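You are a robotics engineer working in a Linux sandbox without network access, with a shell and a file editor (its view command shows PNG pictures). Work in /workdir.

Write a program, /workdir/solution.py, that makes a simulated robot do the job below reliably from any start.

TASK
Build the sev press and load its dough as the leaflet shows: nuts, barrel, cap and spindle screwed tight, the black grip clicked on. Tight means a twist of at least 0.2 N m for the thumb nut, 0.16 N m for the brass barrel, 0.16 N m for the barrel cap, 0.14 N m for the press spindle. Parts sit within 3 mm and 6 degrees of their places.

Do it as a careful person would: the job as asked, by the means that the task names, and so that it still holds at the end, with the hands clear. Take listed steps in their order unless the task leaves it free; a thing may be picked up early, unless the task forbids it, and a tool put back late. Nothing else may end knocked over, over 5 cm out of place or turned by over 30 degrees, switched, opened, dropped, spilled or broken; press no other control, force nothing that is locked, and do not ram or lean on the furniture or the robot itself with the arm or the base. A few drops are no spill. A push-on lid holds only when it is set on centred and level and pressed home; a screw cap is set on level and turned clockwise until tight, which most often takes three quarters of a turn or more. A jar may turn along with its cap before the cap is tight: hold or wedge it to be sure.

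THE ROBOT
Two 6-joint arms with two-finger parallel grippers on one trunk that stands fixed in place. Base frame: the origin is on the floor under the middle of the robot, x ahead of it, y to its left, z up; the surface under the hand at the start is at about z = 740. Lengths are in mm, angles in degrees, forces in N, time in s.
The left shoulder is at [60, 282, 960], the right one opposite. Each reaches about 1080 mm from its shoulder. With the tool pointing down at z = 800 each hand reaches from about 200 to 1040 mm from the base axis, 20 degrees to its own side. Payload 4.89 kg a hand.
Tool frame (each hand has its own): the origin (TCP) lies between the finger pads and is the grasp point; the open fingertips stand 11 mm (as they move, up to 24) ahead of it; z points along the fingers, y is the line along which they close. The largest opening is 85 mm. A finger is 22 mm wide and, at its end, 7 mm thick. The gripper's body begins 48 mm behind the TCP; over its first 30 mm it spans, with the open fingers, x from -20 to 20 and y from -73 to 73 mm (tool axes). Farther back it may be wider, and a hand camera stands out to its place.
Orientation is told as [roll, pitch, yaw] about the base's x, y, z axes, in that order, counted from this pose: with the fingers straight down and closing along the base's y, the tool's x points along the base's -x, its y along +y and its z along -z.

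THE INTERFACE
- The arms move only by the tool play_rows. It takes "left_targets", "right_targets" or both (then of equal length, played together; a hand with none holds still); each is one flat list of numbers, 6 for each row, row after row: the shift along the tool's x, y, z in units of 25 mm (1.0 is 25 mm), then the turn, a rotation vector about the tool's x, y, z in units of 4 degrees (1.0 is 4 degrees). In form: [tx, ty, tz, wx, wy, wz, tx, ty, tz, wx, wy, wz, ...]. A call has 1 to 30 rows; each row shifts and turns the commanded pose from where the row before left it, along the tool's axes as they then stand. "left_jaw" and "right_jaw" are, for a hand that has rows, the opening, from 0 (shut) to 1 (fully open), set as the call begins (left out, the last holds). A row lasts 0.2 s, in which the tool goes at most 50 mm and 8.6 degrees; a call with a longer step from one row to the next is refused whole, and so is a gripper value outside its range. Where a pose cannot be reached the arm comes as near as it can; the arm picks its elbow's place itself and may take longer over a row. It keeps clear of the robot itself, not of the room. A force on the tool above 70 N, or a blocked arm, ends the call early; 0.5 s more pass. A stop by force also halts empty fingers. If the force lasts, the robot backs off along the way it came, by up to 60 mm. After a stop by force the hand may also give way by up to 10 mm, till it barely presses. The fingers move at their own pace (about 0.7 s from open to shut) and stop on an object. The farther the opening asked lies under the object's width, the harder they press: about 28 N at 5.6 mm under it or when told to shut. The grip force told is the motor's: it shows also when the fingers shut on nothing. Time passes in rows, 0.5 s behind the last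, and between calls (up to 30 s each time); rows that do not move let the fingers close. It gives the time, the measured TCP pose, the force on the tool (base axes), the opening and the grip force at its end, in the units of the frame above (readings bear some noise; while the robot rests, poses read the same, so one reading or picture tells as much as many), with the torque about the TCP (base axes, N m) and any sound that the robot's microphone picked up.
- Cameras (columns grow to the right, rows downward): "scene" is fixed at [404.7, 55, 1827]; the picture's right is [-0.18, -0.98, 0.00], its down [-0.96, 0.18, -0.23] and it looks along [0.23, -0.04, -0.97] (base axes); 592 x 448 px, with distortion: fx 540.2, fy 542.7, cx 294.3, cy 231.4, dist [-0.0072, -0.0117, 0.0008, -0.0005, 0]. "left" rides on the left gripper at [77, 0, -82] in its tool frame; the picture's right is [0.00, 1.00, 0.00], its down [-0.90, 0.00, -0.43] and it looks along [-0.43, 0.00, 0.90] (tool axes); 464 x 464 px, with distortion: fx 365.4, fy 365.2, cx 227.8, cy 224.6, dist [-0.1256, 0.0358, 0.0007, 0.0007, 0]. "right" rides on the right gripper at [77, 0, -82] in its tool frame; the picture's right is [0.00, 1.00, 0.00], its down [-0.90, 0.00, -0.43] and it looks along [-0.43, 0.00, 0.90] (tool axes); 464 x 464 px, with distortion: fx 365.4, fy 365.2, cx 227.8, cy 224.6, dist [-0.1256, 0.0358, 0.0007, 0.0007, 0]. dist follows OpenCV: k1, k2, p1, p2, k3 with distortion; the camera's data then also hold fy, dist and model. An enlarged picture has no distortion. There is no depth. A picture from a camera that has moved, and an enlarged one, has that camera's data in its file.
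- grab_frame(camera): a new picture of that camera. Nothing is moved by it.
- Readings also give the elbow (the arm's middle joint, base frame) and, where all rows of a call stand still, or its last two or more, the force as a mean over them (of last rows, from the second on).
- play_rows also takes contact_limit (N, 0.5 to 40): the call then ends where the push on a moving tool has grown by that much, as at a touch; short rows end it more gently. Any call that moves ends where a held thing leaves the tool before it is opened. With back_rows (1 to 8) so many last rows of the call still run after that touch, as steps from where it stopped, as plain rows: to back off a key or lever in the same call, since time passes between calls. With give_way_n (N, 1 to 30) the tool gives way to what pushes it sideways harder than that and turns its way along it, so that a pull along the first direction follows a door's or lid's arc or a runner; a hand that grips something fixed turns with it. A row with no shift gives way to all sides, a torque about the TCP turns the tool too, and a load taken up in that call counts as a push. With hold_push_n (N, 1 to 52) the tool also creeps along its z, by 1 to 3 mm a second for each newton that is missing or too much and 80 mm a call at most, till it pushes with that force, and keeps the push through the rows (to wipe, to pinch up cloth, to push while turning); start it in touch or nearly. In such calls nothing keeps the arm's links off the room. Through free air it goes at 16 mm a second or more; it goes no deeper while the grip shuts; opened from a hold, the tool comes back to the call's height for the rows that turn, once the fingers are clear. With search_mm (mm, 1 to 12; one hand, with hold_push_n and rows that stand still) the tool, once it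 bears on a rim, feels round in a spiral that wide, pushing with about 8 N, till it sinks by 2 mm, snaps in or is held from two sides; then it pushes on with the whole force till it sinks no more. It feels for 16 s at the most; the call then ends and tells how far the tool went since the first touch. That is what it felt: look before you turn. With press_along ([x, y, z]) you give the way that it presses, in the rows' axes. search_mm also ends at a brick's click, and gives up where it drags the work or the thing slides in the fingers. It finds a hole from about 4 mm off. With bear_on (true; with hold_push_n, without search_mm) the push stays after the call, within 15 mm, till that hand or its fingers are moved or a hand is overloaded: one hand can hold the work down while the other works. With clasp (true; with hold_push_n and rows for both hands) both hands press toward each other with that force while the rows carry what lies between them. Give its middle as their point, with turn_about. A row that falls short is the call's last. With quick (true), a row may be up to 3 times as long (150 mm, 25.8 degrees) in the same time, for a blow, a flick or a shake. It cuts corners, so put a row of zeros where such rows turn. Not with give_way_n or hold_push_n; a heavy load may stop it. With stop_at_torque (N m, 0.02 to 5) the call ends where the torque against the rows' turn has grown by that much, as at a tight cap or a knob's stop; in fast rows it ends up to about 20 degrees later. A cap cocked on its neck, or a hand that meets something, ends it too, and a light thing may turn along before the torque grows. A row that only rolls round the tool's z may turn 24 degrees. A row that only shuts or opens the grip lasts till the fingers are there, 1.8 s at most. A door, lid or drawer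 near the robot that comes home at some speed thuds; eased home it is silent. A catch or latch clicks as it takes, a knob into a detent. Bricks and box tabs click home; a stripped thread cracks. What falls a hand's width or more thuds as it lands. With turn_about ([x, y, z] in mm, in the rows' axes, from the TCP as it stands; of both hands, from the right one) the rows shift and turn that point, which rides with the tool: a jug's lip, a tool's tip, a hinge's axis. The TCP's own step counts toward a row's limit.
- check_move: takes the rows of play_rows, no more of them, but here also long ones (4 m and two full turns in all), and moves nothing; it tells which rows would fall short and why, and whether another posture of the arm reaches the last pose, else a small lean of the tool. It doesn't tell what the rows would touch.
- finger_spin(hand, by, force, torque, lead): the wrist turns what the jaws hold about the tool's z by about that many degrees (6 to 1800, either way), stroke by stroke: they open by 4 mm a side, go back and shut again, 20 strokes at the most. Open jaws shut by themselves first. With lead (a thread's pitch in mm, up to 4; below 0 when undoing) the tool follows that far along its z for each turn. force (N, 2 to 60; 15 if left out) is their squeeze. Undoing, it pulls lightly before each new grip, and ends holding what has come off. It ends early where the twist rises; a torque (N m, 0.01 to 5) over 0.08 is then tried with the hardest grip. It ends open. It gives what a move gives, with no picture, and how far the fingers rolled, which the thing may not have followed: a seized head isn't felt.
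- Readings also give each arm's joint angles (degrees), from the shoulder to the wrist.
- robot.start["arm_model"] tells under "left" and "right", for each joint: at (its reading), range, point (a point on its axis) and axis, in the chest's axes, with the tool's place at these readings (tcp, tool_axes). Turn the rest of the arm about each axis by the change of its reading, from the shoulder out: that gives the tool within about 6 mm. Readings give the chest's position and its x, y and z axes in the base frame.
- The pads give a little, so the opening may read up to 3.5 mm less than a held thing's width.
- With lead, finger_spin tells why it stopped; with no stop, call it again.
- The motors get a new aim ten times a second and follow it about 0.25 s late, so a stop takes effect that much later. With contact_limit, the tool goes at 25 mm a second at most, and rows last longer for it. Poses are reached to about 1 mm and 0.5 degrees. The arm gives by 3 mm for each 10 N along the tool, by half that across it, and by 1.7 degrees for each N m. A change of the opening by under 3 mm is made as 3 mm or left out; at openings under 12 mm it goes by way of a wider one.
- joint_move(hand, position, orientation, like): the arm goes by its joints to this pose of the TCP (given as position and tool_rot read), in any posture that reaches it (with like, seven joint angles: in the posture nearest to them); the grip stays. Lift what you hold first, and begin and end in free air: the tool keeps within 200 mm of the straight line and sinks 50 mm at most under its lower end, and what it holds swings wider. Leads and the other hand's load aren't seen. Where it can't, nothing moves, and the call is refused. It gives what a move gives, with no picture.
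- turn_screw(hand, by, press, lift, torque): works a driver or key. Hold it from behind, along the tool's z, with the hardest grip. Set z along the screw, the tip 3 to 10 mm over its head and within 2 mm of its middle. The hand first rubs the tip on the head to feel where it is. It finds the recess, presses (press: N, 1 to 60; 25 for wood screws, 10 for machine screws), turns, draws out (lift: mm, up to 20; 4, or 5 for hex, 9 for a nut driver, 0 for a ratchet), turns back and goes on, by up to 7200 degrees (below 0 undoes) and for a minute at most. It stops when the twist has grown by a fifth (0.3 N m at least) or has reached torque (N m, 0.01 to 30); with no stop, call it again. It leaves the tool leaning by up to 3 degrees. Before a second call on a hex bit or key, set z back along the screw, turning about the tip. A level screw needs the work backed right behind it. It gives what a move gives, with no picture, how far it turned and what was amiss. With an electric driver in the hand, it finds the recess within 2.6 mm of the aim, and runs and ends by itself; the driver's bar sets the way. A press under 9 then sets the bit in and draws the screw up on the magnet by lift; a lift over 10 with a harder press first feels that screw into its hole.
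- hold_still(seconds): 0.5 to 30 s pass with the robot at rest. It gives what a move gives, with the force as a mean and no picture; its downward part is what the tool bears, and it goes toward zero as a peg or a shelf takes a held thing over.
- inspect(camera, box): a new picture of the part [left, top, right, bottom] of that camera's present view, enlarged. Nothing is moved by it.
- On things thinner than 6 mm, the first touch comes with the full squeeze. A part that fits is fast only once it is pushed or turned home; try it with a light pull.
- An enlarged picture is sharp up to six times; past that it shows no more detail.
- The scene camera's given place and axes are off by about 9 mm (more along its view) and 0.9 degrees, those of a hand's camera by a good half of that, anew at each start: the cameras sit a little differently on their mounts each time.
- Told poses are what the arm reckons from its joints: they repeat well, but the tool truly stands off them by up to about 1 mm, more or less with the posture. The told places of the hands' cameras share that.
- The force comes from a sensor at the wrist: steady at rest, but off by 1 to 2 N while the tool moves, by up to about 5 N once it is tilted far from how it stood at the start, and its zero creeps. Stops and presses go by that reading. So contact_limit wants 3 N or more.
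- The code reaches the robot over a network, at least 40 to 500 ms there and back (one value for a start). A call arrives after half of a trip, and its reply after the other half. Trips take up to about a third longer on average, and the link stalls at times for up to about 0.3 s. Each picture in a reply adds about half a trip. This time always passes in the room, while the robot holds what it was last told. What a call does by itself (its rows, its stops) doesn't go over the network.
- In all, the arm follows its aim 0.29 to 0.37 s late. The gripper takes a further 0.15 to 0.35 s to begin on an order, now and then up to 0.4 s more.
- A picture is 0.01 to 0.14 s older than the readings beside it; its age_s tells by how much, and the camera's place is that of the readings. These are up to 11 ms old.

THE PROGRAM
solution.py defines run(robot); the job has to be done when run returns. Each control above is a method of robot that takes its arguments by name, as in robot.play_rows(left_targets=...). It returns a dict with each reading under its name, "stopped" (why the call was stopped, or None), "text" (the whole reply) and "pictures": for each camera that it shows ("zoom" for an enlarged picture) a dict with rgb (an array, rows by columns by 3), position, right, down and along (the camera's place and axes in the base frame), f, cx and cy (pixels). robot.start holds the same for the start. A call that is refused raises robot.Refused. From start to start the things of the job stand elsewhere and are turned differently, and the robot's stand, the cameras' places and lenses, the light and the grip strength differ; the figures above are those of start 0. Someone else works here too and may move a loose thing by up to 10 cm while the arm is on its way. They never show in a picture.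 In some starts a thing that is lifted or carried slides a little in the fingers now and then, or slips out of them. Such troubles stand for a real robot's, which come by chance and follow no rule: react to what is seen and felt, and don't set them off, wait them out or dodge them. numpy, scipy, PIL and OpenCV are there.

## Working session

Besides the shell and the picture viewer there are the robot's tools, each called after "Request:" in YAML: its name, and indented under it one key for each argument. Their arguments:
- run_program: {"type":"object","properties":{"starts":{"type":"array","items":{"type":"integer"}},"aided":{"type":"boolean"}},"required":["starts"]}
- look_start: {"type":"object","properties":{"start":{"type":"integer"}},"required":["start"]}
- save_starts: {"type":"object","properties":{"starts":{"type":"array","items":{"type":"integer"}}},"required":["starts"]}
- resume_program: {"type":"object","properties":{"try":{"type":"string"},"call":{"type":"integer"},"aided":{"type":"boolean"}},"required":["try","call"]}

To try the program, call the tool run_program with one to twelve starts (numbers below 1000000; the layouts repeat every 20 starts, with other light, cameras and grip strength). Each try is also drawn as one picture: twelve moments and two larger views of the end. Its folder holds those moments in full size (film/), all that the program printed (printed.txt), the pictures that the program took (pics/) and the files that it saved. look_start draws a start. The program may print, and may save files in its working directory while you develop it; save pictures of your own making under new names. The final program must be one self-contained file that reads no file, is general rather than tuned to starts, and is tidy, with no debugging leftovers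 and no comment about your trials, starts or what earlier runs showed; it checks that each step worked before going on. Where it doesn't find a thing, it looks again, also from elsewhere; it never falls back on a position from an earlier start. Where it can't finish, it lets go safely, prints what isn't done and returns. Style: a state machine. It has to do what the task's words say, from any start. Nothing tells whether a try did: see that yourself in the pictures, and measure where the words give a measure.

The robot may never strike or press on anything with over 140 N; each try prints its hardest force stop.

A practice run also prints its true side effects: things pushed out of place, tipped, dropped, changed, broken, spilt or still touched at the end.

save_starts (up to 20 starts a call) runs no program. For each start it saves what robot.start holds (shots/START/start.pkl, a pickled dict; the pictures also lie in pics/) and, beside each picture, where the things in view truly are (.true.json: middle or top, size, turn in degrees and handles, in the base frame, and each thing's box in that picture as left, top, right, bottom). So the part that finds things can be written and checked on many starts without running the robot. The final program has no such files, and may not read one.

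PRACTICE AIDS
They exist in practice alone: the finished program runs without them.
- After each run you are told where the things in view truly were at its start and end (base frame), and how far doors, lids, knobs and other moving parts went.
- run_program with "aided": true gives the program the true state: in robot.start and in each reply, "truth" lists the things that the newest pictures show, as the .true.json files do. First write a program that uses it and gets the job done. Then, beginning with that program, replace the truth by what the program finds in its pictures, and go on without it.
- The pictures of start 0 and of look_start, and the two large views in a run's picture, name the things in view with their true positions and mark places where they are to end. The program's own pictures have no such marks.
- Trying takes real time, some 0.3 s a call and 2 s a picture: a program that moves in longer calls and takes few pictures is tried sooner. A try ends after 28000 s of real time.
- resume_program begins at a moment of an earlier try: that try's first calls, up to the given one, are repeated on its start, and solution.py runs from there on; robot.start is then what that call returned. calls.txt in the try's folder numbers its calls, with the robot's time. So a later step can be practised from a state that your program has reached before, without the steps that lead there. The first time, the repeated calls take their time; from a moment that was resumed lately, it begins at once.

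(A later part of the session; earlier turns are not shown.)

View /workdir/v/sc0.png

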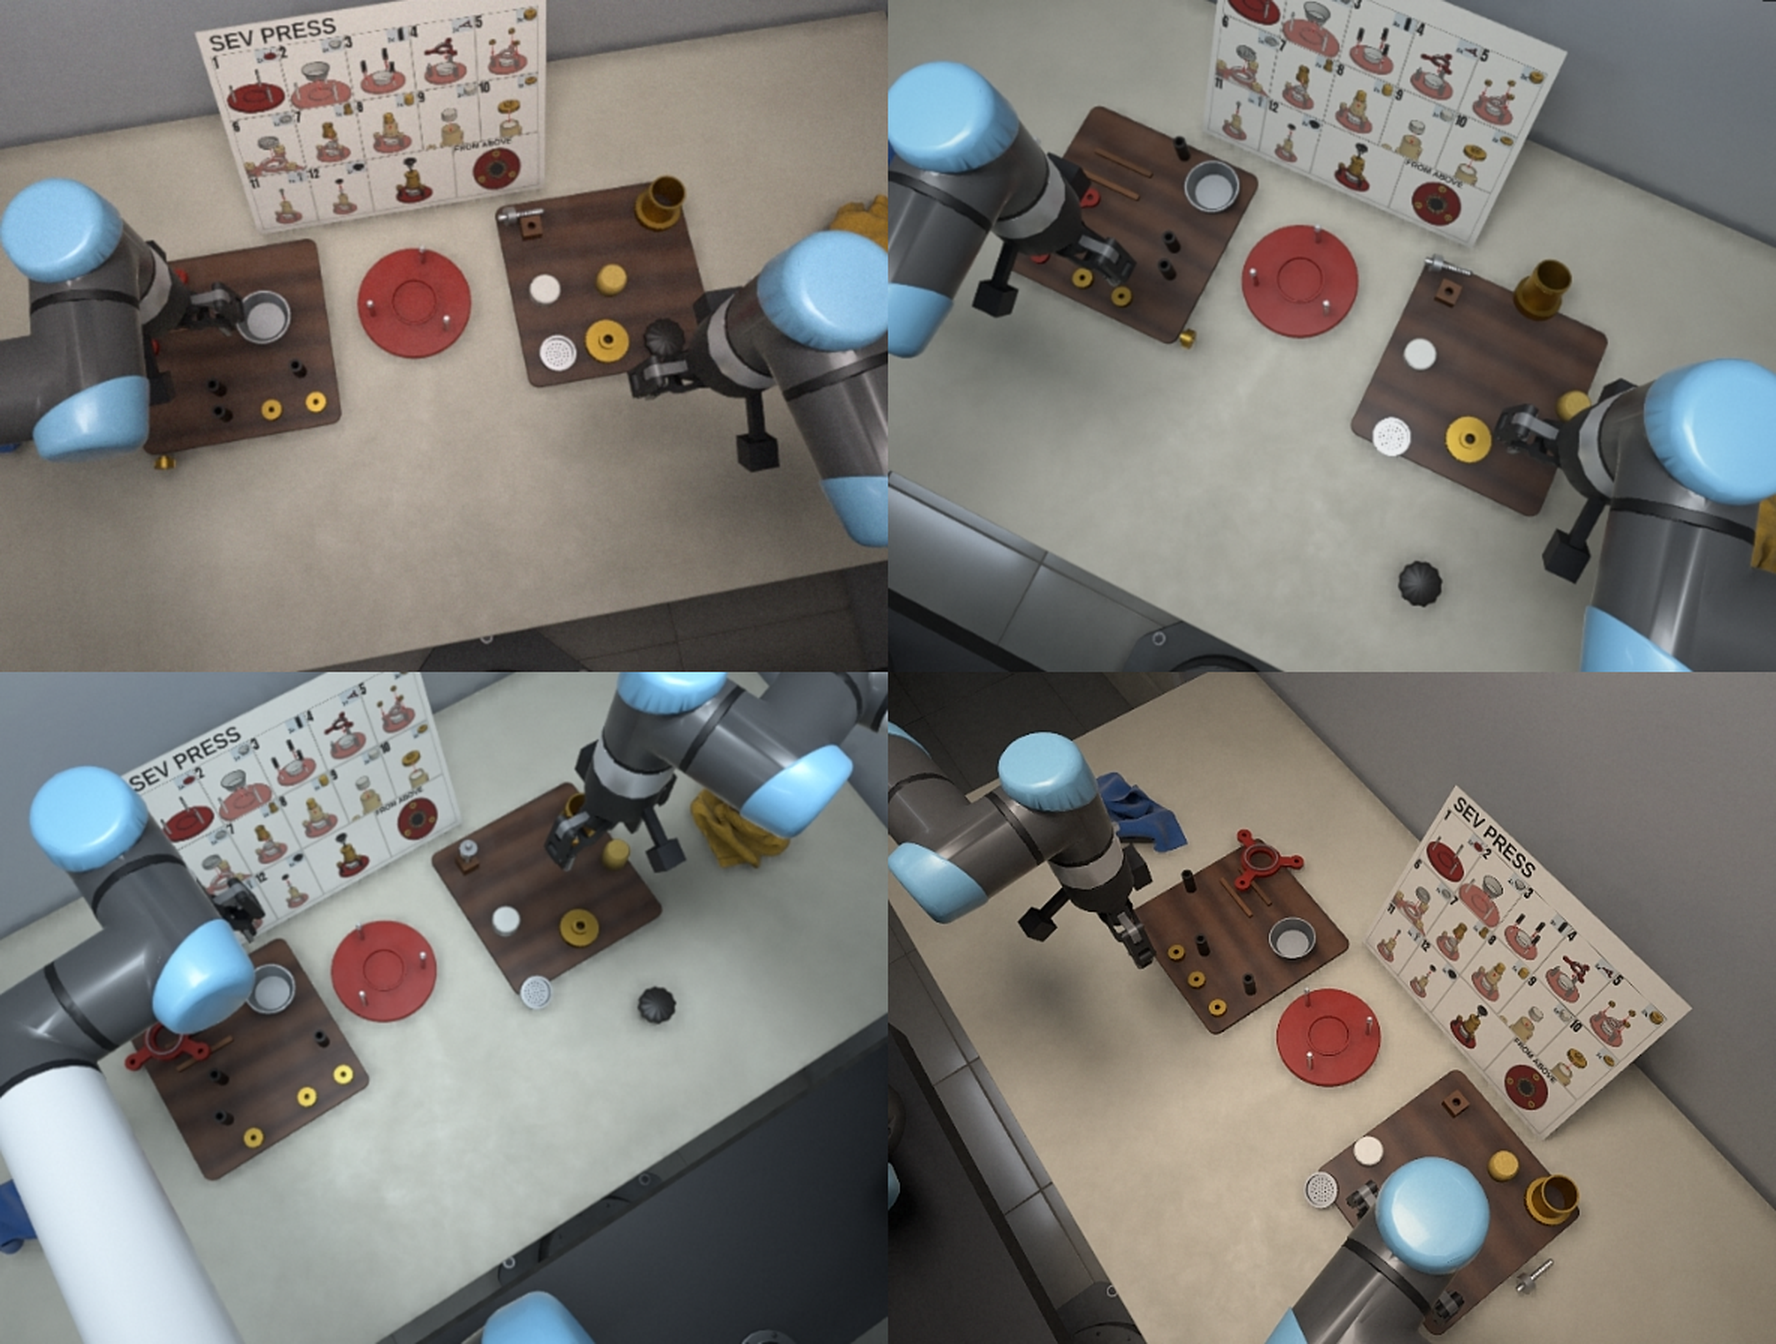

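View /workdir/v/sc2.png

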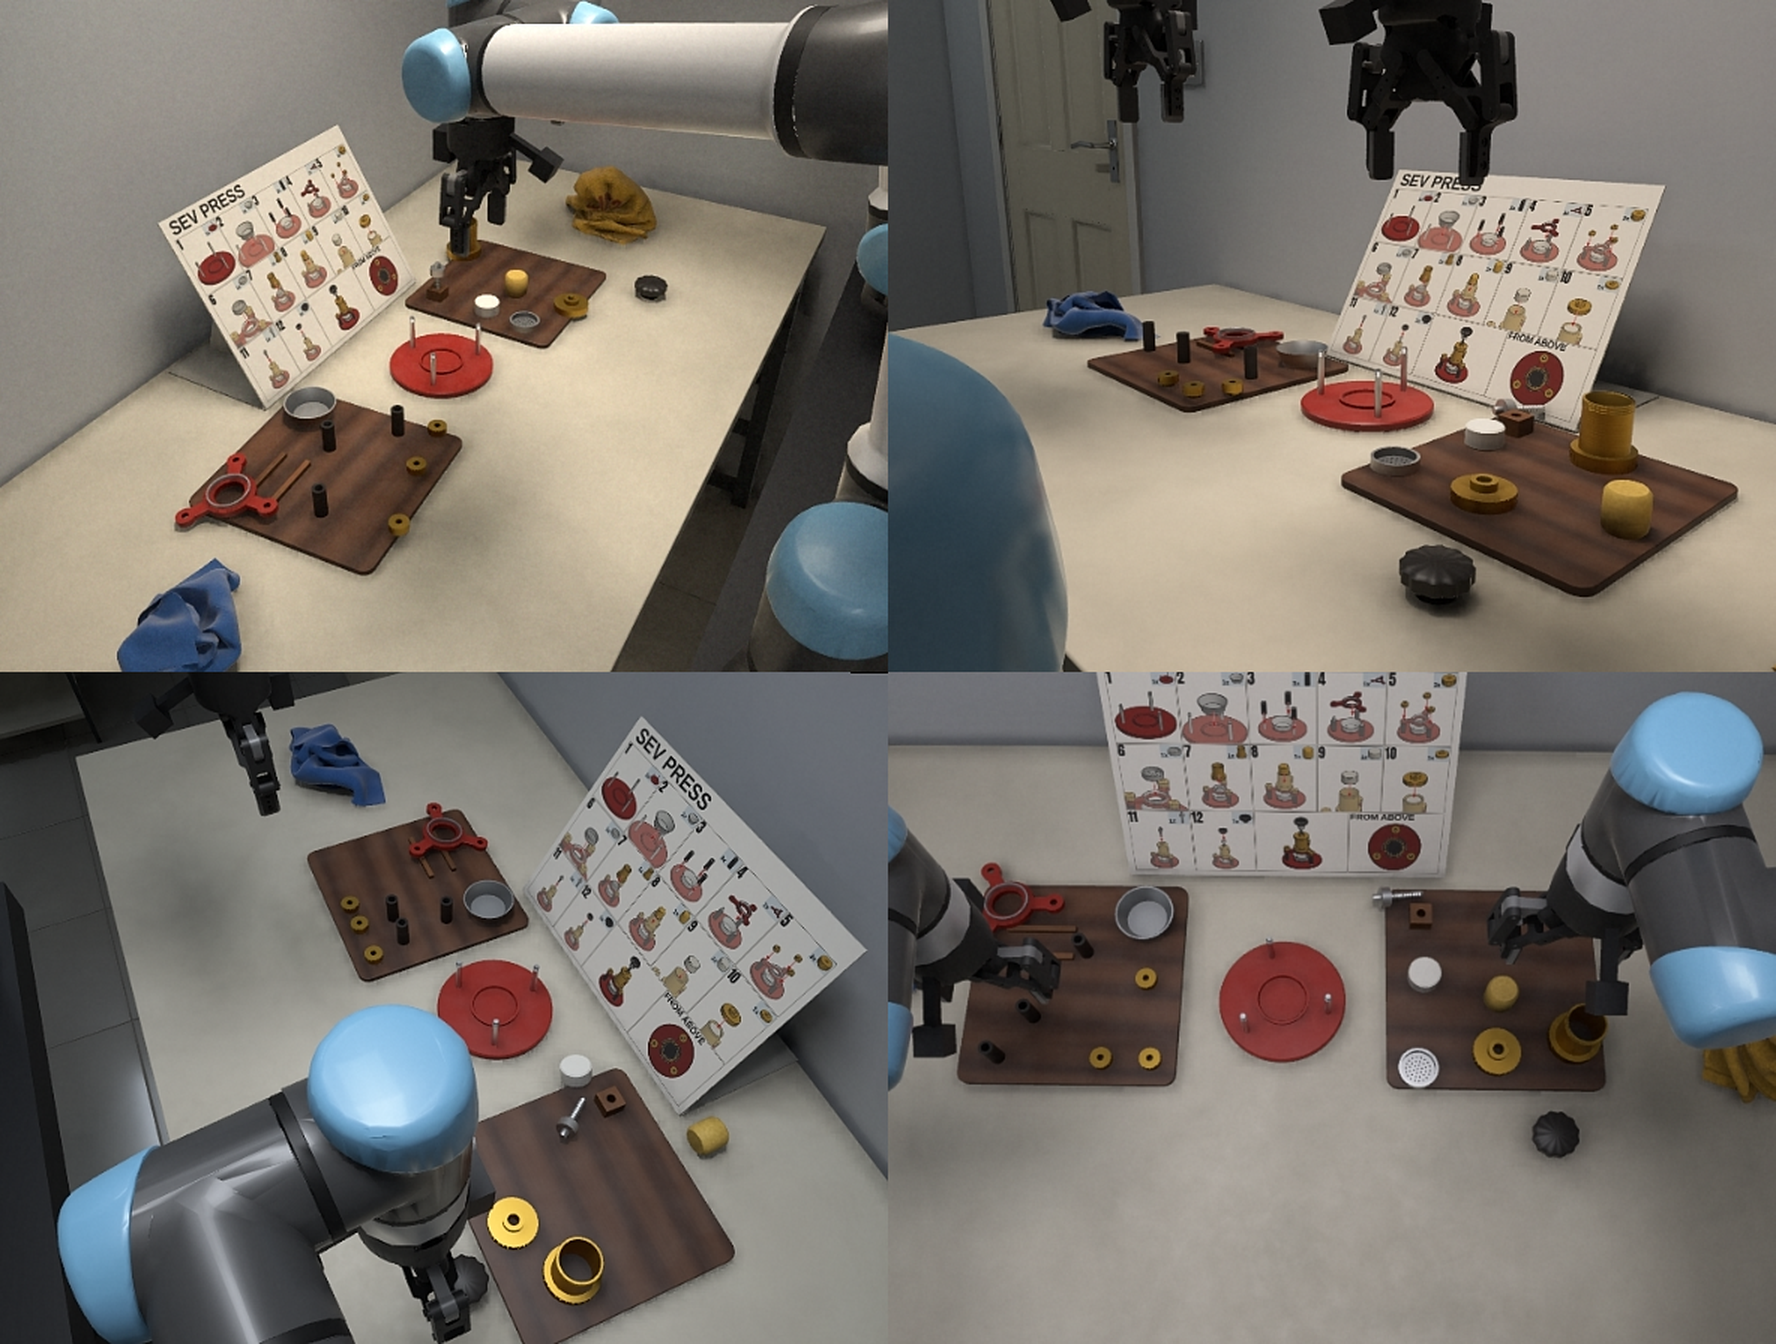

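View /workdir/v/sc4.png

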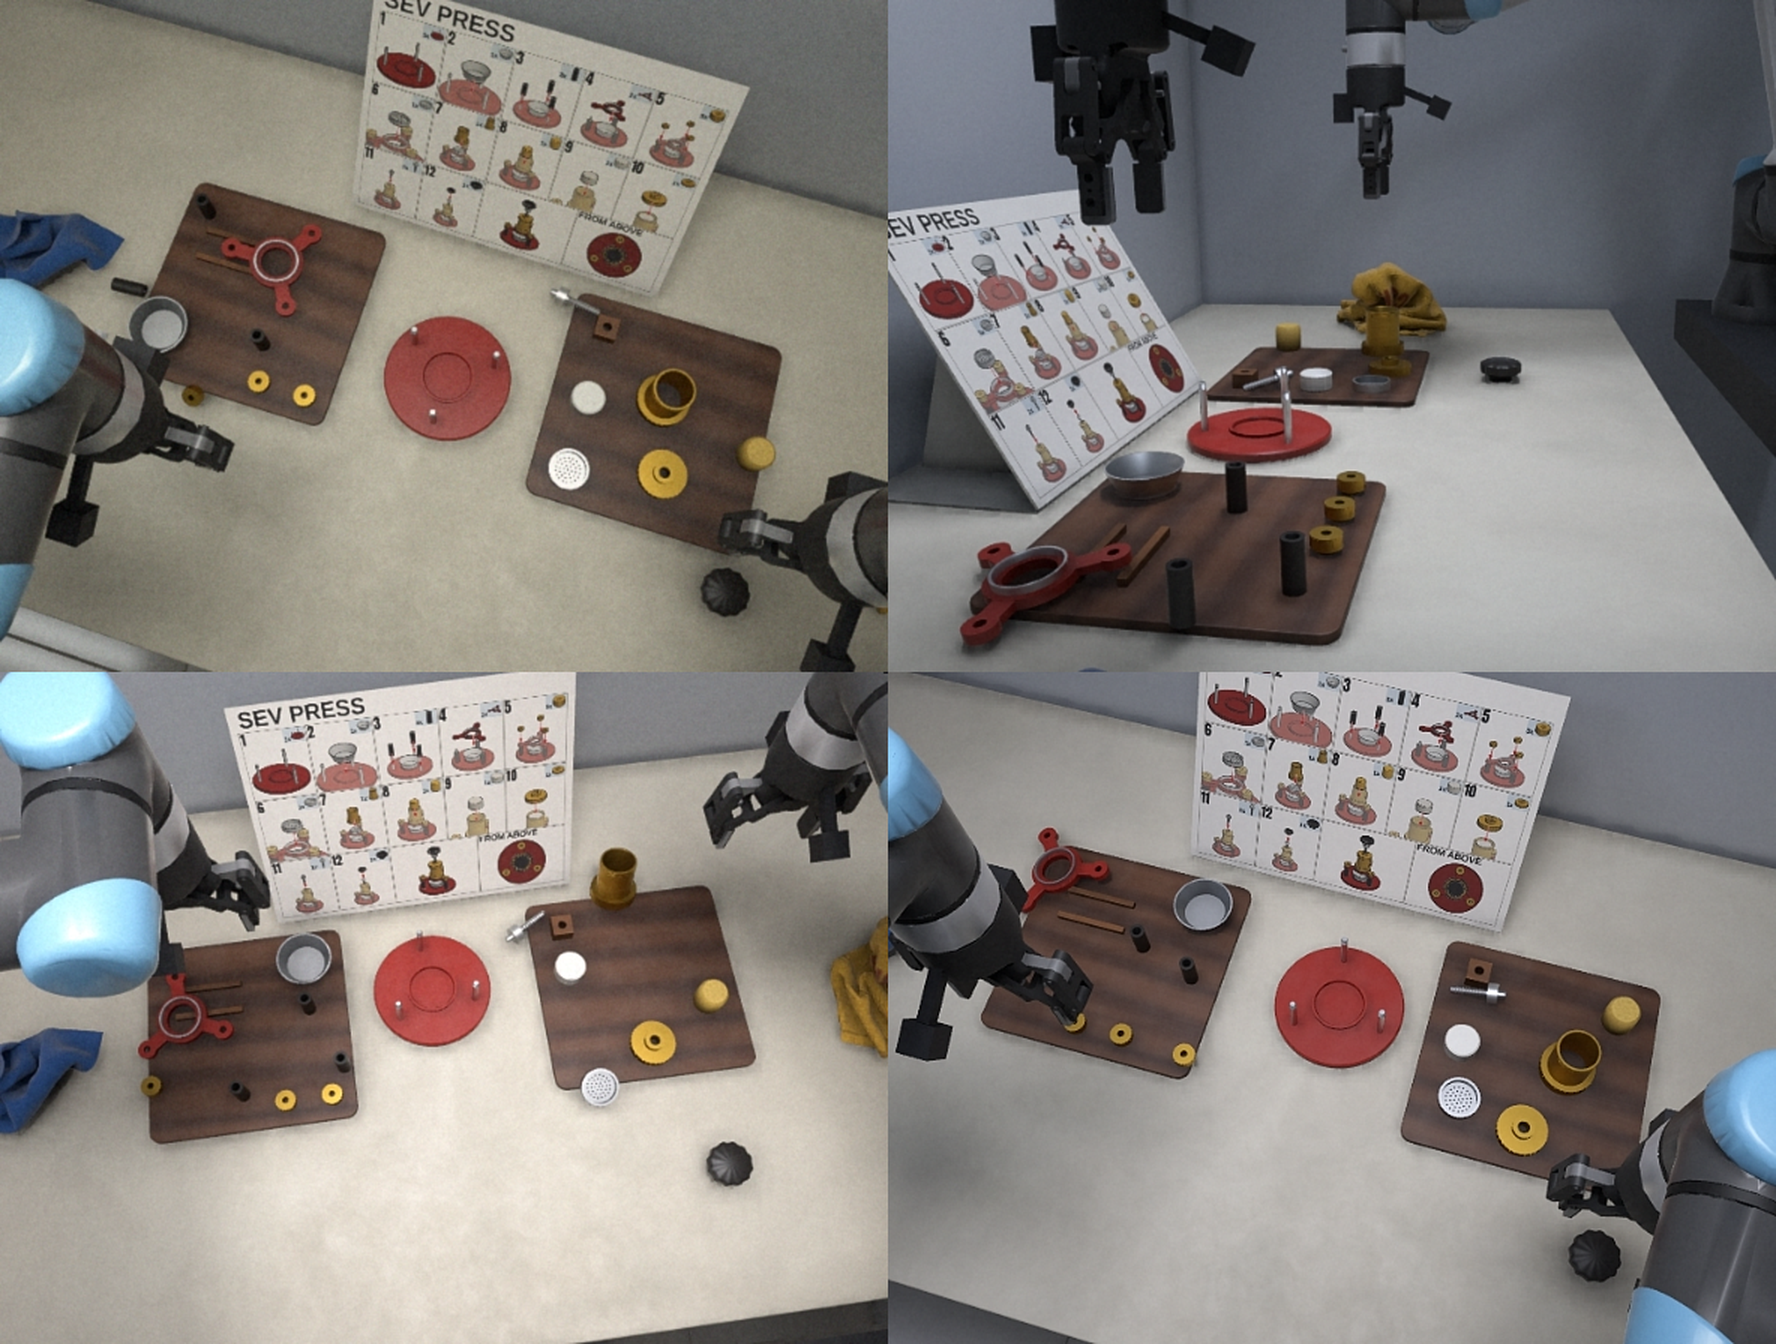

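```bash
cd /workdir && cat > solution.py <<'E'
import numpy as np, cv2
def run(robot):
    s=robot.start
    sp=s['pictures']['scene']['position']
    if abs(sp[0]-255.7)<1:
        for i,b in enumerate([[150,5,270,100],[260,0,390,95],[160,75,280,170],[265,65,390,160],[240,60,320,120],[310,55,385,115]]):
            r=robot.inspect(camera='scene',box=b)
            z=r['pictures']['zoom']
            print({k:(v if k!='rgb' else v.shape) for k,v in z.items()}, r['text'])
    else:
        for i,b in enumerate([[310,290,430,350],[440,250,520,360],[330,350,400,410],[370,255,450,310],[265,220,375,295],[170,205,280,275]]):
            r=robot.inspect(camera='scene',box=b)
E
```

```text
(no output)
```

Request:
run_program:
  starts: [18,9]

```text
start 18: the program ran to its end; ended at 1 s after 6 calls; force stops 0; side effects: none; picture: runs/003_start18/film.png
truly, at the start (base frame, mm): press base middle [657.0, 94.0, 774.0], turned -82.0 degrees; catch dish middle [716.0, 262.0, 761.0], turned -90.0 degrees; leg sleeve middle [564.0, 223.0, 770.0], turned -86.0 degrees; leg sleeve middle [651.0, 263.0, 770.0], turned 7.0 degrees; leg sleeve middle [543.0, 357.0, 770.0], turned -52.0 degrees; three-armed cradle middle [670.0, 433.0, 763.0], turned -84.0 degrees; steel die middle [492.0, -104.0, 754.0], turned -32.0 degrees; dough roll middle [590.0, -272.0, 768.0], turned 134.0 degrees; white piston middle [658.0, -95.0, 760.0], turned 55.0 degrees; thumb nut middle [526.0, 241.0, 756.0], turned -90.0 degrees; thumb nut middle [525.0, 301.0, 756.0], turned -90.0 degrees; thumb nut middle [567.0, 473.0, 756.0], turned 156.0 degrees; brass barrel middle [776.0, -179.0, 780.0], turned -92.0 degrees; barrel cap middle [540.0, -185.0, 759.0], turned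 -90.0 degrees; press spindle middle [731.0, -47.0, 754.0], turned 110.0 degrees; black hand grip middle [371.0, -246.0, 753.0], turned -6.0 degrees
truly, at the end (base frame, mm): press base middle [657.0, 94.0, 774.0], turned -82.0 degrees; catch dish middle [716.0, 262.0, 761.0], turned -90.0 degrees; leg sleeve middle [564.0, 223.0, 770.0], turned -86.0 degrees; leg sleeve middle [651.0, 263.0, 770.0], turned 7.0 degrees; leg sleeve middle [543.0, 357.0, 770.0], turned -52.0 degrees; three-armed cradle middle [670.0, 433.0, 763.0], turned -84.0 degrees; steel die middle [492.0, -104.0, 754.0], turned -32.0 degrees; dough roll middle [590.0, -272.0, 768.0], turned 134.0 degrees; white piston middle [658.0, -95.0, 760.0], turned 55.0 degrees; thumb nut middle [526.0, 241.0, 756.0], turned -90.0 degrees; thumb nut middle [525.0, 301.0, 756.0], turned -90.0 degrees; thumb nut middle [567.0, 473.0, 756.0], turned 156.0 degrees; brass barrel middle [776.0, -179.0, 780.0], turned -92.0 degrees; barrel cap middle [540.0, -185.0, 759.0], turned -90.0 degrees; press spindle middle [731.0, -47.0, 754.0], turned 110.0 degrees; black hand grip middle [371.0, -246.0, 753.0], turned -6.0 degrees
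{'position': array([ 255.7,  129.7, 1759.3]), 'right': array([-0.1267, -0.9919,  0.    ]), 'down': array([-0.9364,  0.1196, -0.33  ]), 'along': array([ 0.3274, -0.0418, -0.944 ]), 'f': 2497.9, 'cx': 695.7, 'cy': 1070.0, 'age_s': 0.028, 'rgb': (450, 592, 3)} 4.73 times; it has an f, cx and cy of its own
{'position': array([ 255.7,  129.7, 1759.3]), 'right': array([-0.1267, -0.9919,  0.    ]), 'down': array([-0.9364,  0.1196, -0.33  ]), 'along': array([ 0.3274, -0.0418, -0.944 ]), 'f': 2396.9, 'cx': 155.9, 'cy': 1055.0, 'age_s': 0.028, 'rgb': (450, 592, 3)} 4.54 times; it has an f, cx and cy of its own
{'position': array([ 255.7,  129.7, 1759.3]), 'right': array([-0.1267, -0.9919,  0.    ]), 'down': array([-0.9364,  0.1196, -0.33  ]), 'along': array([ 0.3274, -0.0418, -0.944 ]), 'f': 2508.8, 'cx': 649.3, 'cy': 741.0, 'age_s': 0.028, 'rgb': (450, 592, 3)} 4.75 times; it has an f, cx and cy of its own
{'position': array([ 255.7,  129.7, 1759.3]), 'right': array([-0.1267, -0.9919,  0.    ]), 'down': array([-0.9364,  0.1196, -0.33  ]), 'along': array([ 0.3274, -0.0418, -0.944 ]), 'f': 2497.0, 'cx': 138.5, 'cy': 785.9, 'age_s': 0.042, 'rgb': (450, 592, 3)} 4.73 times; it has an f, cx and cy of its own
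{'position': array([ 255.7,  129.7, 1759.3]), 'right': array([-0.1267, -0.9919,  0.    ]), 'down': array([-0.9364,  0.1196, -0.33  ]), 'along': array([ 0.3274, -0.0418, -0.944 ]), 'f': 3902.1, 'cx': 401.8, 'cy': 1266.8, 'age_s': 0.042, 'rgb': (450, 592, 3)} 7.39 times; it has an f, cx and cy of its own
{'position': array([ 255.7,  129.7, 1759.3]), 'right': array([-0.1267, -0.9919,  0.    ]), 'down': array([-0.9364,  0.1196, -0.33  ]), 'along': array([ 0.3274, -0.0418, -0.944 ]), 'f': 3962.8, 'cx': -104.1, 'cy': 1320.6, 'age_s': 0.042, 'rgb': (450, 592, 3)} 7.51 times; it has an f, cx and cy of its own

start 9: the program ran to its end; ended at 1 s after 6 calls; force stops 0; side effects: none; picture: runs/003_start9/film.png
truly, at the start (base frame, mm): press base middle [718.0, 82.0, 774.0], turned -93.0 degrees; catch dish middle [765.0, 260.0, 761.0], turned -90.0 degrees; leg sleeve middle [673.0, 255.0, 770.0], turned 138.0 degrees; leg sleeve middle [642.0, 464.0, 770.0], turned -36.0 degrees; leg sleeve middle [646.0, 376.0, 770.0], turned -96.0 degrees; three-armed cradle middle [765.0, 392.0, 764.0], turned -116.0 degrees; steel die middle [603.0, -74.0, 755.0], turned 96.0 degrees; dough roll middle [651.0, -290.0, 768.0], turned 158.0 degrees; white piston middle [716.0, -95.0, 760.0], turned -179.0 degrees; thumb nut middle [575.0, 240.0, 756.0], turned -90.0 degrees; thumb nut middle [575.0, 300.0, 756.0], turned -90.0 degrees; thumb nut middle [617.0, 218.0, 756.0], turned 28.0 degrees; brass barrel middle [768.0, -202.0, 782.0], turned 173.0 degrees; barrel cap middle [609.0, -177.0, 759.0], turned 71.0 degrees; press spindle middle [806.0, -73.0, 761.0], turned -19.0 degrees; black hand grip middle [474.0, -239.0, 753.0], turned -40.0 degrees
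truly, at the end (base frame, mm): press base middle [718.0, 82.0, 774.0], turned -93.0 degrees; catch dish middle [765.0, 260.0, 761.0], turned -90.0 degrees; leg sleeve middle [673.0, 255.0, 770.0], turned 138.0 degrees; leg sleeve middle [642.0, 464.0, 770.0], turned -36.0 degrees; leg sleeve middle [646.0, 376.0, 770.0], turned -96.0 degrees; three-armed cradle middle [765.0, 392.0, 764.0], turned -116.0 degrees; steel die middle [603.0, -74.0, 755.0], turned 96.0 degrees; dough roll middle [651.0, -290.0, 768.0], turned 158.0 degrees; white piston middle [716.0, -95.0, 760.0], turned -179.0 degrees; thumb nut middle [575.0, 240.0, 756.0], turned -90.0 degrees; thumb nut middle [575.0, 300.0, 756.0], turned -90.0 degrees; thumb nut middle [617.0, 218.0, 756.0], turned 28.0 degrees; brass barrel middle [768.0, -202.0, 782.0], turned 173.0 degrees; barrel cap middle [609.0, -177.0, 759.0], turned 71.0 degrees; press spindle middle [806.0, -73.0, 761.0], turned -19.0 degrees; black hand grip middle [474.0, -239.0, 753.0], turned -40.0 degrees
```

```bash
cd /workdir && ls runs/003_start18 runs/003_start18/pics runs/003_start18/film; cat runs/003_start18/calls.txt; cat > mont.py <<'E'
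import sys,glob
from PIL import Image, ImageDraw
def mont(files,out,cols=3,w=None):
    ims=[Image.open(f).convert('RGB') for f in files]
    if w: ims=[i.resize((w,int(i.height*w/i.width)),Image.LANCZOS) for i in ims]
    W=max(i.width for i in ims);H=max(i.height for i in ims)
    rows=(len(ims)+cols-1)//cols
    o=Image.new('RGB',(W*cols,H*rows))
    for k,(i,f) in enumerate(zip(ims,files)):
        o.paste(i,(W*(k%cols),H*(k//cols))); ImageDraw.Draw(o).text((W*(k%cols)+3,H*(k//cols)+3),f.split('/')[-1],fill=(255,255,0))
    o.save(out)
if __name__=='__main__':
    out=sys.argv[1];cols=int(sys.argv[2]);w=int(sys.argv[3]) or None
    mont(sys.argv[4:],out,cols,w)
E
python3 mont.py v/a.png 2 888 $(ls runs/003_start18/pics/*zoom*.png | head -4); python3 mont.py v/b.png 3 0 runs/003_start9/pics/*zoom*.png
```

```text
runs/003_start18:
calls.txt
film
film.png
pics
printed.txt
solution.py

runs/003_start18/film:
00_0s.png
01_0s.png
02_0s.png
03_0s.png
04_0s.png
05_0s.png
06_1s.png
07_1s.png
08_1s.png
09_1s.png
10_1s.png
11_1s.png

runs/003_start18/pics:
000_left.json
000_left.png
000_right.json
000_right.png
000_scene.json
000_scene.png
001_zoom.json
001_zoom.png
002_zoom.json
002_zoom.png
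003_zoom.json
003_zoom.png
004_zoom.json
004_zoom.png
005_zoom.json
005_zoom.png
006_zoom.json
006_zoom.png
1 0.1 s inspect
2 0.2 s inspect
3 0.3 s inspect
4 0.4 s inspect
5 0.5 s inspect
6 0.6 s inspect
```

View /workdir/v/a.png

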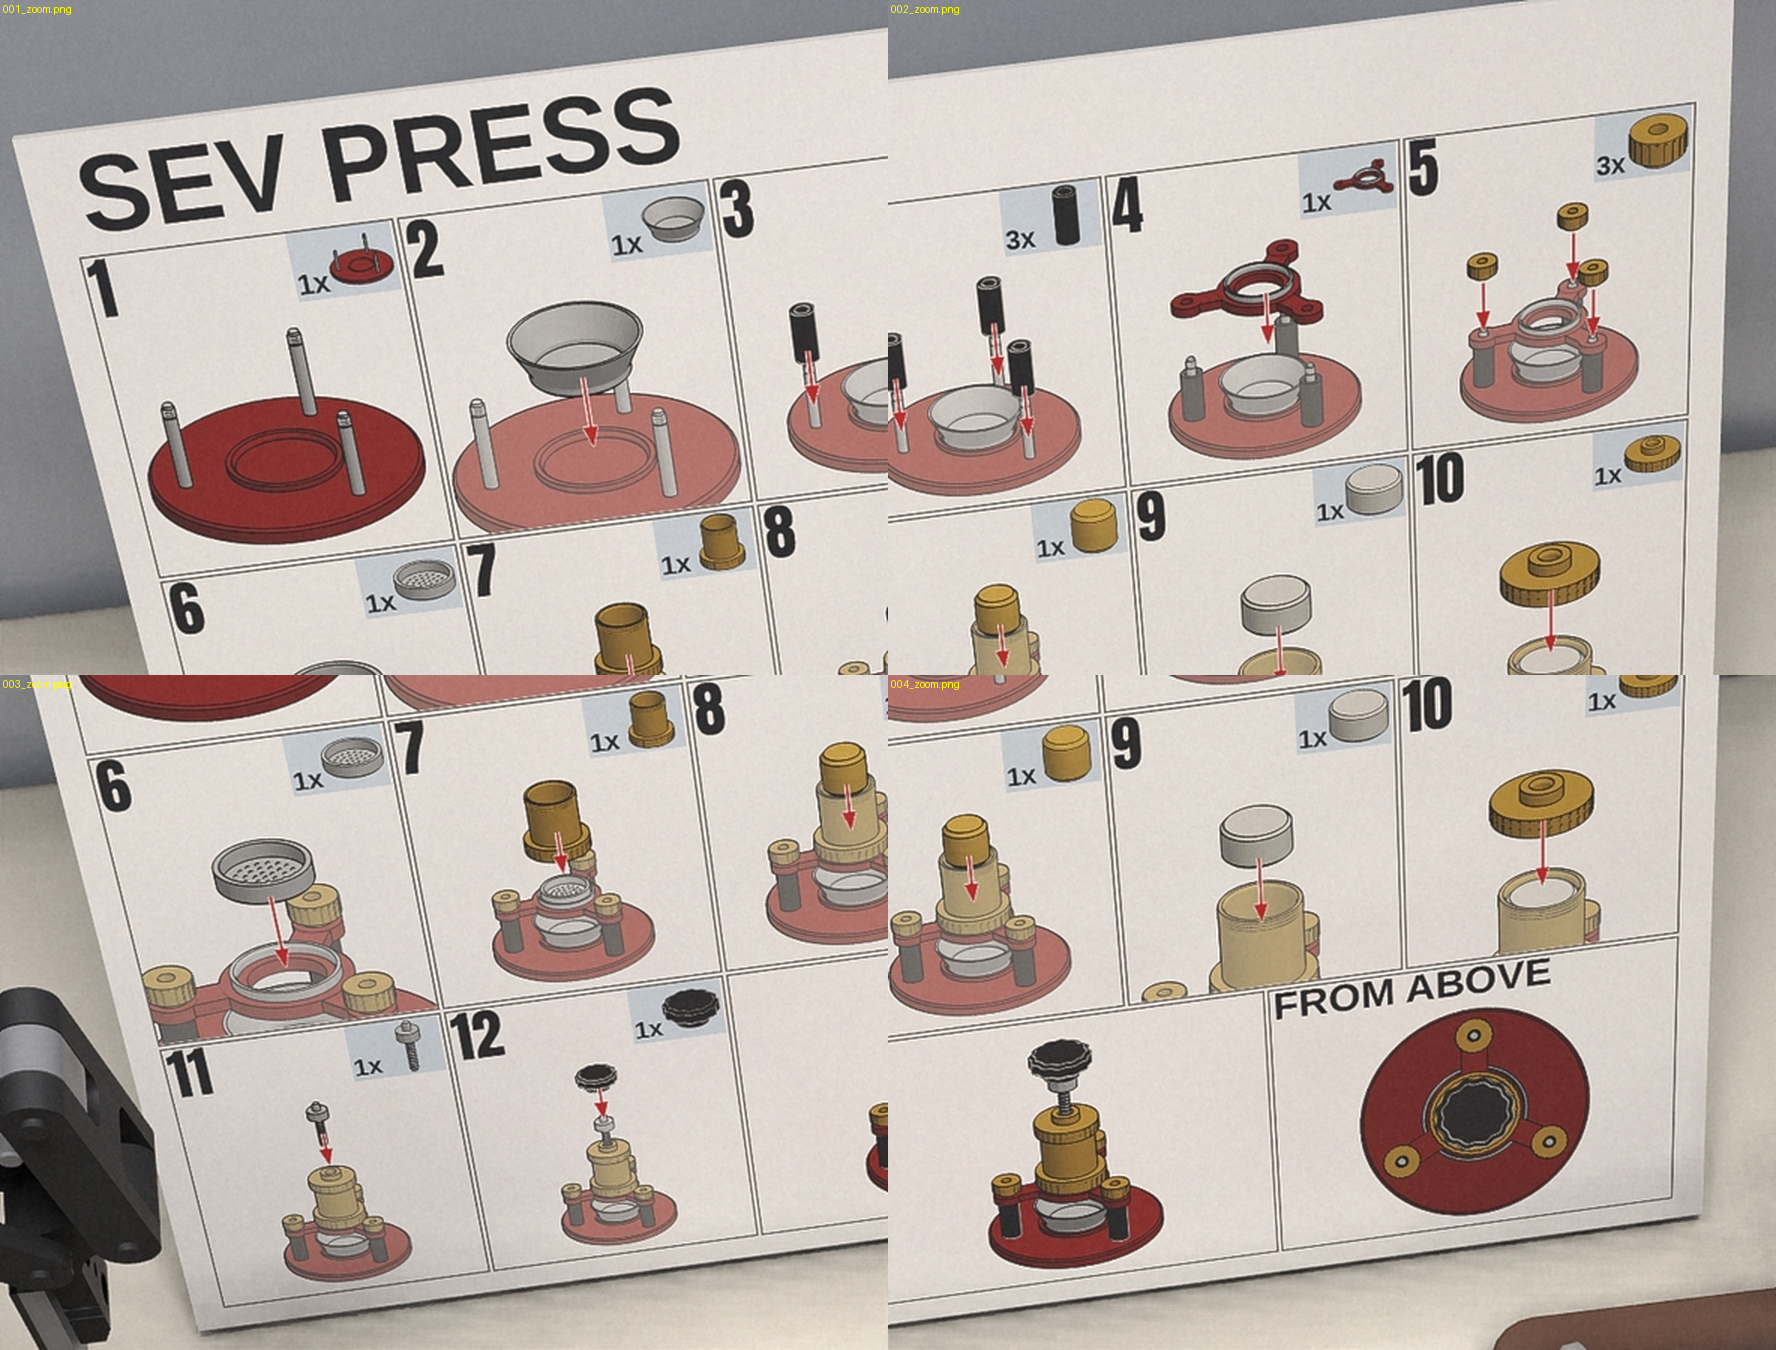

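View /workdir/v/b.png

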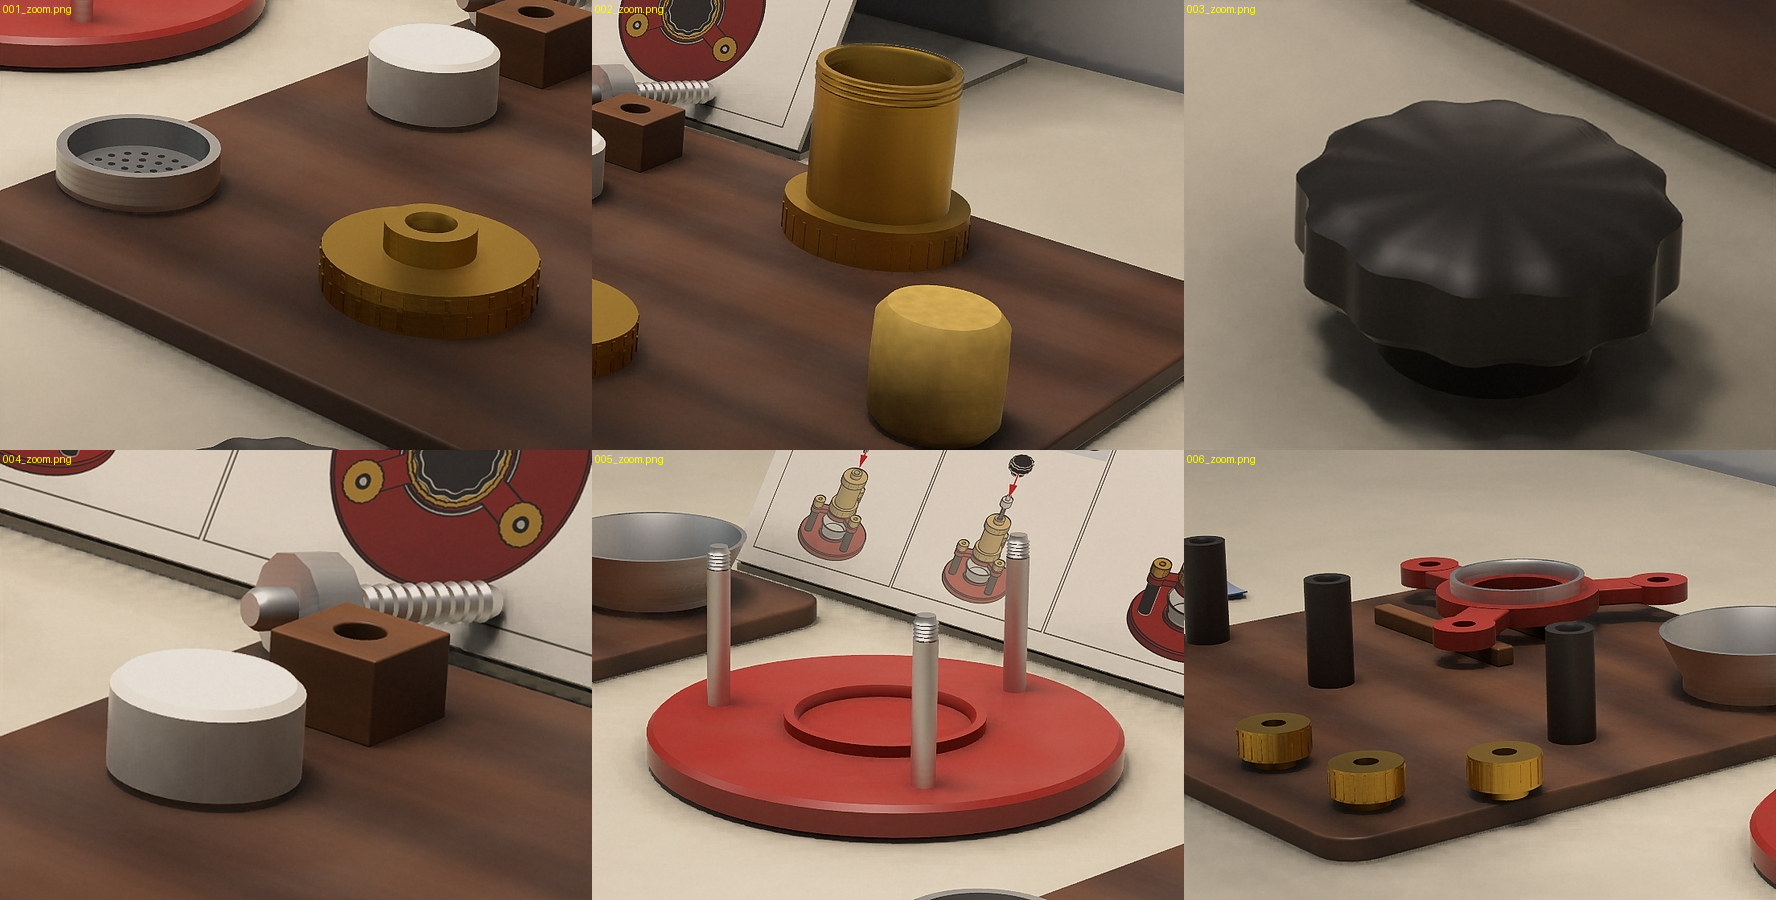

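```bash
cd /workdir && cat > lib0.py <<'E'
import numpy as np, cv2, math, time, pickle
from scipy.spatial.transform import Rotation as Rot
R0=np.diag([-1.,1.,-1.])
def rpy(r,p,y): return Rot.from_euler('xyz',[r,p,y],degrees=True).as_matrix()@R0
def to_rpy(R): return Rot.from_matrix(R@R0.T).as_euler('xyz',degrees=True)
class Bot:
    def __init__(s,robot):
        s.r=robot; s.last=dict(robot.start)
    def take(s,rep):
        s.last.update(rep); return rep
    def pose(s,h):
        return np.array(s.last[h+'_position'],float), rpy(*s.last[h+'_tool_rot'])
    def rows(s,h,p,R,step=40,turn=8):
        p0,Ra=s.pose(h)
        w=Rot.from_matrix(Ra.T@R).as_rotvec(degrees=True)
        n=max(1,int(math.ceil(max(np.linalg.norm(p-p0)/step,np.linalg.norm(w)/turn))))
        out=[];Rc=Ra
        for i in range(n):
            out.append(list(Rc.T@(p-p0)/n/25)+list(w/n/4))
            Rc=Rc@Rot.from_rotvec(w/n,degrees=True).as_matrix()
        return out
    def play(s,h,rows,jaw=None,**kw):
        for i in range(0,len(rows),30):
            a={h+'_targets':[float(v) for r in rows[i:i+30] for v in r]}
            if jaw is not None: a[h+'_jaw']=float(jaw)/85
            rep=s.take(s.r.play_rows(**a,**kw))
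            if rep['stopped']: break
        return rep
    def go(s,h,p,R,jaw=None,step=40,turn=8,**kw):
        return s.play(h,s.rows(h,np.array(p,float),R,step,turn),jaw,**kw)
    def jaw(s,h,w): return s.play(h,[[0]*6],w)
    def say(s,h,tag=''):
        l=s.last
        print(tag,'t',l['t'],l[h+'_position'],l[h+'_tool_rot'],'F',l[h+'_ft_force'],'T',l[h+'_ft_torque'],'w',l[h+'_gripper_width'],l[h+'_gripper_force'],l['stopped'])
E
cat lib0.py > solution.py; cat >> solution.py <<'E'
def run(robot):
    b=Bot(robot)
    t=time.time()
    r=b.go('right',[450,-100,900],rpy(0,0,0))
    print(r['text']); print(r.keys(), r['pictures'].keys(), time.time()-t)
    print(r.get('truth'))
    for w in (85,70,55,40,26,15,0):
        t=time.time()
        b.go('right',[450,-50,775],rpy(0,0,0),jaw=w); b.say('right','up')
        r=b.go('right',[450,-50,745],rpy(0,0,0),contact_limit=4,step=2)
        b.say('right',f'touch {w}')
        r=b.take(robot.hold_still(seconds=0.5)); b.say('right',f'still {w}')
        print(time.time()-t)
    print(r['text'])
    b.go('right',[450,-50,850],rpy(0,0,0),jaw=85)
    t=time.time(); r=robot.grab_frame(camera='right'); print(r['text'],r.keys(),time.time()-t)
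    t=time.time(); r=robot.inspect(camera='right',box=[100,100,300,300]); print(r['text'],r.keys(),time.time()-t)
    t=time.time(); r=robot.joint_move(hand='right',position=[500,-100,900],orientation=[0,0,90]); print(r['text'],r.keys(),time.time()-t)
    t=time.time(); r=robot.check_move(right_targets=[0,0,0,0,0,30]); print(r['text'],r.keys(),time.time()-t)
    t=time.time(); r=robot.check_move(right_targets=[0,0,0,0,0,-30]); print(r['text'],r.keys(),time.time()-t)
E
```

```text
(no output)
```

Request:
run_program:
  starts: [9]
  aided: true

```text
start 9: the program ran to its end; ended at 44 s after 28 calls; force stops 0; side effects: none; picture: runs/004_start9/film.png
truly, at the start (base frame, mm): press base middle [718.0, 82.0, 774.0], turned -93.0 degrees; catch dish middle [765.0, 260.0, 761.0], turned -90.0 degrees; leg sleeve middle [673.0, 255.0, 770.0], turned 138.0 degrees; leg sleeve middle [642.0, 464.0, 770.0], turned -36.0 degrees; leg sleeve middle [646.0, 376.0, 770.0], turned -96.0 degrees; three-armed cradle middle [765.0, 392.0, 764.0], turned -116.0 degrees; steel die middle [603.0, -74.0, 755.0], turned 96.0 degrees; dough roll middle [651.0, -290.0, 768.0], turned 158.0 degrees; white piston middle [716.0, -95.0, 760.0], turned -179.0 degrees; thumb nut middle [575.0, 240.0, 756.0], turned -90.0 degrees; thumb nut middle [575.0, 300.0, 756.0], turned -90.0 degrees; thumb nut middle [617.0, 218.0, 756.0], turned 28.0 degrees; brass barrel middle [768.0, -202.0, 782.0], turned 173.0 degrees; barrel cap middle [609.0, -177.0, 759.0], turned 71.0 degrees; press spindle middle [806.0, -73.0, 761.0], turned -19.0 degrees; black hand grip middle [474.0, -239.0, 753.0], turned -40.0 degrees
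truly, at the end (base frame, mm): press base middle [718.0, 82.0, 774.0], turned -93.0 degrees; catch dish middle [765.0, 260.0, 761.0], turned -90.0 degrees; leg sleeve middle [673.0, 255.0, 770.0], turned 138.0 degrees; leg sleeve middle [642.0, 464.0, 770.0], turned -36.0 degrees; leg sleeve middle [646.0, 376.0, 770.0], turned -96.0 degrees; three-armed cradle middle [765.0, 392.0, 764.0], turned -116.0 degrees; steel die middle [603.0, -74.0, 755.0], turned 96.0 degrees; dough roll middle [651.0, -290.0, 768.0], turned 158.0 degrees; white piston middle [716.0, -95.0, 760.0], turned -179.0 degrees; thumb nut middle [575.0, 240.0, 756.0], turned -90.0 degrees; thumb nut middle [575.0, 300.0, 756.0], turned -90.0 degrees; thumb nut middle [617.0, 218.0, 756.0], turned 28.0 degrees; brass barrel middle [768.0, -202.0, 782.0], turned 173.0 degrees; barrel cap middle [609.0, -177.0, 759.0], turned 71.0 degrees; press spindle middle [806.0, -73.0, 761.0], turned -19.0 degrees; black hand grip middle [474.0, -239.0, 753.0], turned -40.0 degrees
1963
t: 39.0
left_position: [517.9, 214.3, 1083.3]
left_tool_rot: [0.0, 0.0, 0.0]
left_ft_force: [-0.4, 0.4, -0.3]
left_mean force: [-0.35, 0.26, -0.14]
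left_ft_torque: [-0.05, -0.06, -0.01]
left_gripper_width: 85.1
left_gripper_force: 0.1
left_joint angles: [8.7, -0.5, 0.0, 99.3, 98.8, 90.0, 8.7]
left_elbow: [55.0, 414.0, 1384.8]
right_position: [449.7, -50.1, 763.9]
right_tool_rot: [0.0, 0.1, 0.0]
right_ft_force: [-0.3, 0.0, 1.1]
right_mean force: [0.06, 0.05, 1.02]
right_ft_torque: [0.0, -0.05, 0.0]
right_gripper_width: 0.0
right_gripper_force: 17.6
right_joint angles: [29.0, 28.7, 0.0, 117.8, 146.4, 90.0, 29.0]
right_elbow: [235.0, -314.9, 1332.9]
chest position: [-0.1, -0.0, 959.9]
chest axes: [[1.0, 0.0, 0.0], [0.0, 1.0, 0.0], [0.0, 0.0, 1.0]]
taken dict_keys(['stopped', 'text', 'taken', 'truth', 'pictures']) 0.8131906986236572
2.26 times; it has an f, cx and cy of its own dict_keys(['stopped', 'text', '2.26 times; it has an f, cx and cy of its own', 'truth', 'pictures']) 0.672184944152832
t: 43.6
left_position: [517.9, 214.2, 1083.3]
left_tool_rot: [0.0, 0.0, 0.0]
left_ft_force: [-0.3, 0.4, 0.0]
left_ft_torque: [-0.05, -0.05, -0.01]
left_gripper_width: 85.1
left_gripper_force: 0.1
left_joint angles: [8.7, -0.5, 0.0, 99.3, 98.8, 90.0, 8.7]
left_elbow: [55.0, 414.0, 1384.8]
right_position: [500.1, -100.3, 899.6]
right_tool_rot: [0.0, -0.3, 90.0]
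right_ft_force: [-0.2, -0.1, 0.1]
right_ft_torque: [0.02, -0.03, -0.02]
right_gripper_width: 85.1
right_gripper_force: 0.1
right_joint angles: [21.6, 14.8, 0.0, 111.0, 125.9, 89.7, -68.4]
right_elbow: [159.1, -373.1, 1370.9]
chest position: [-0.1, -0.0, 959.9]
chest axes: [[1.0, 0.0, 0.0], [0.0, 1.0, 0.0], [0.0, 0.0, 1.0]] dict_keys(['stopped', 'text', 't', 'left_position', 'left_tool_rot', 'left_ft_force', 'left_ft_torque', 'left_gripper_width', 'left_gripper_force', 'left_joint angles', 'left_elbow', 'right_position', 'right_tool_rot', 'right_ft_force', 'right_ft_torque', 'right_gripper_width', 'right_gripper_force', 'right_joint angles', 'right_elbow', 'chest position', 'chest axes', 'truth', 'pictures']) 4.553809642791748
every row is in reach dict_keys(['stopped', 'text', 'every row is in reach', 'truth', 'pictures']) 0.2613871097564697
right hand would fall short: row 1 (row 1: joint 6 at its end (1 is at the shoulder); short by 1.0 mm and 13.0 degrees; another posture of the arm reaches the last pose) dict_keys(['stopped', 'text', 'right hand would fall short', 'truth', 'pictures']) 0.29343676567077637
```

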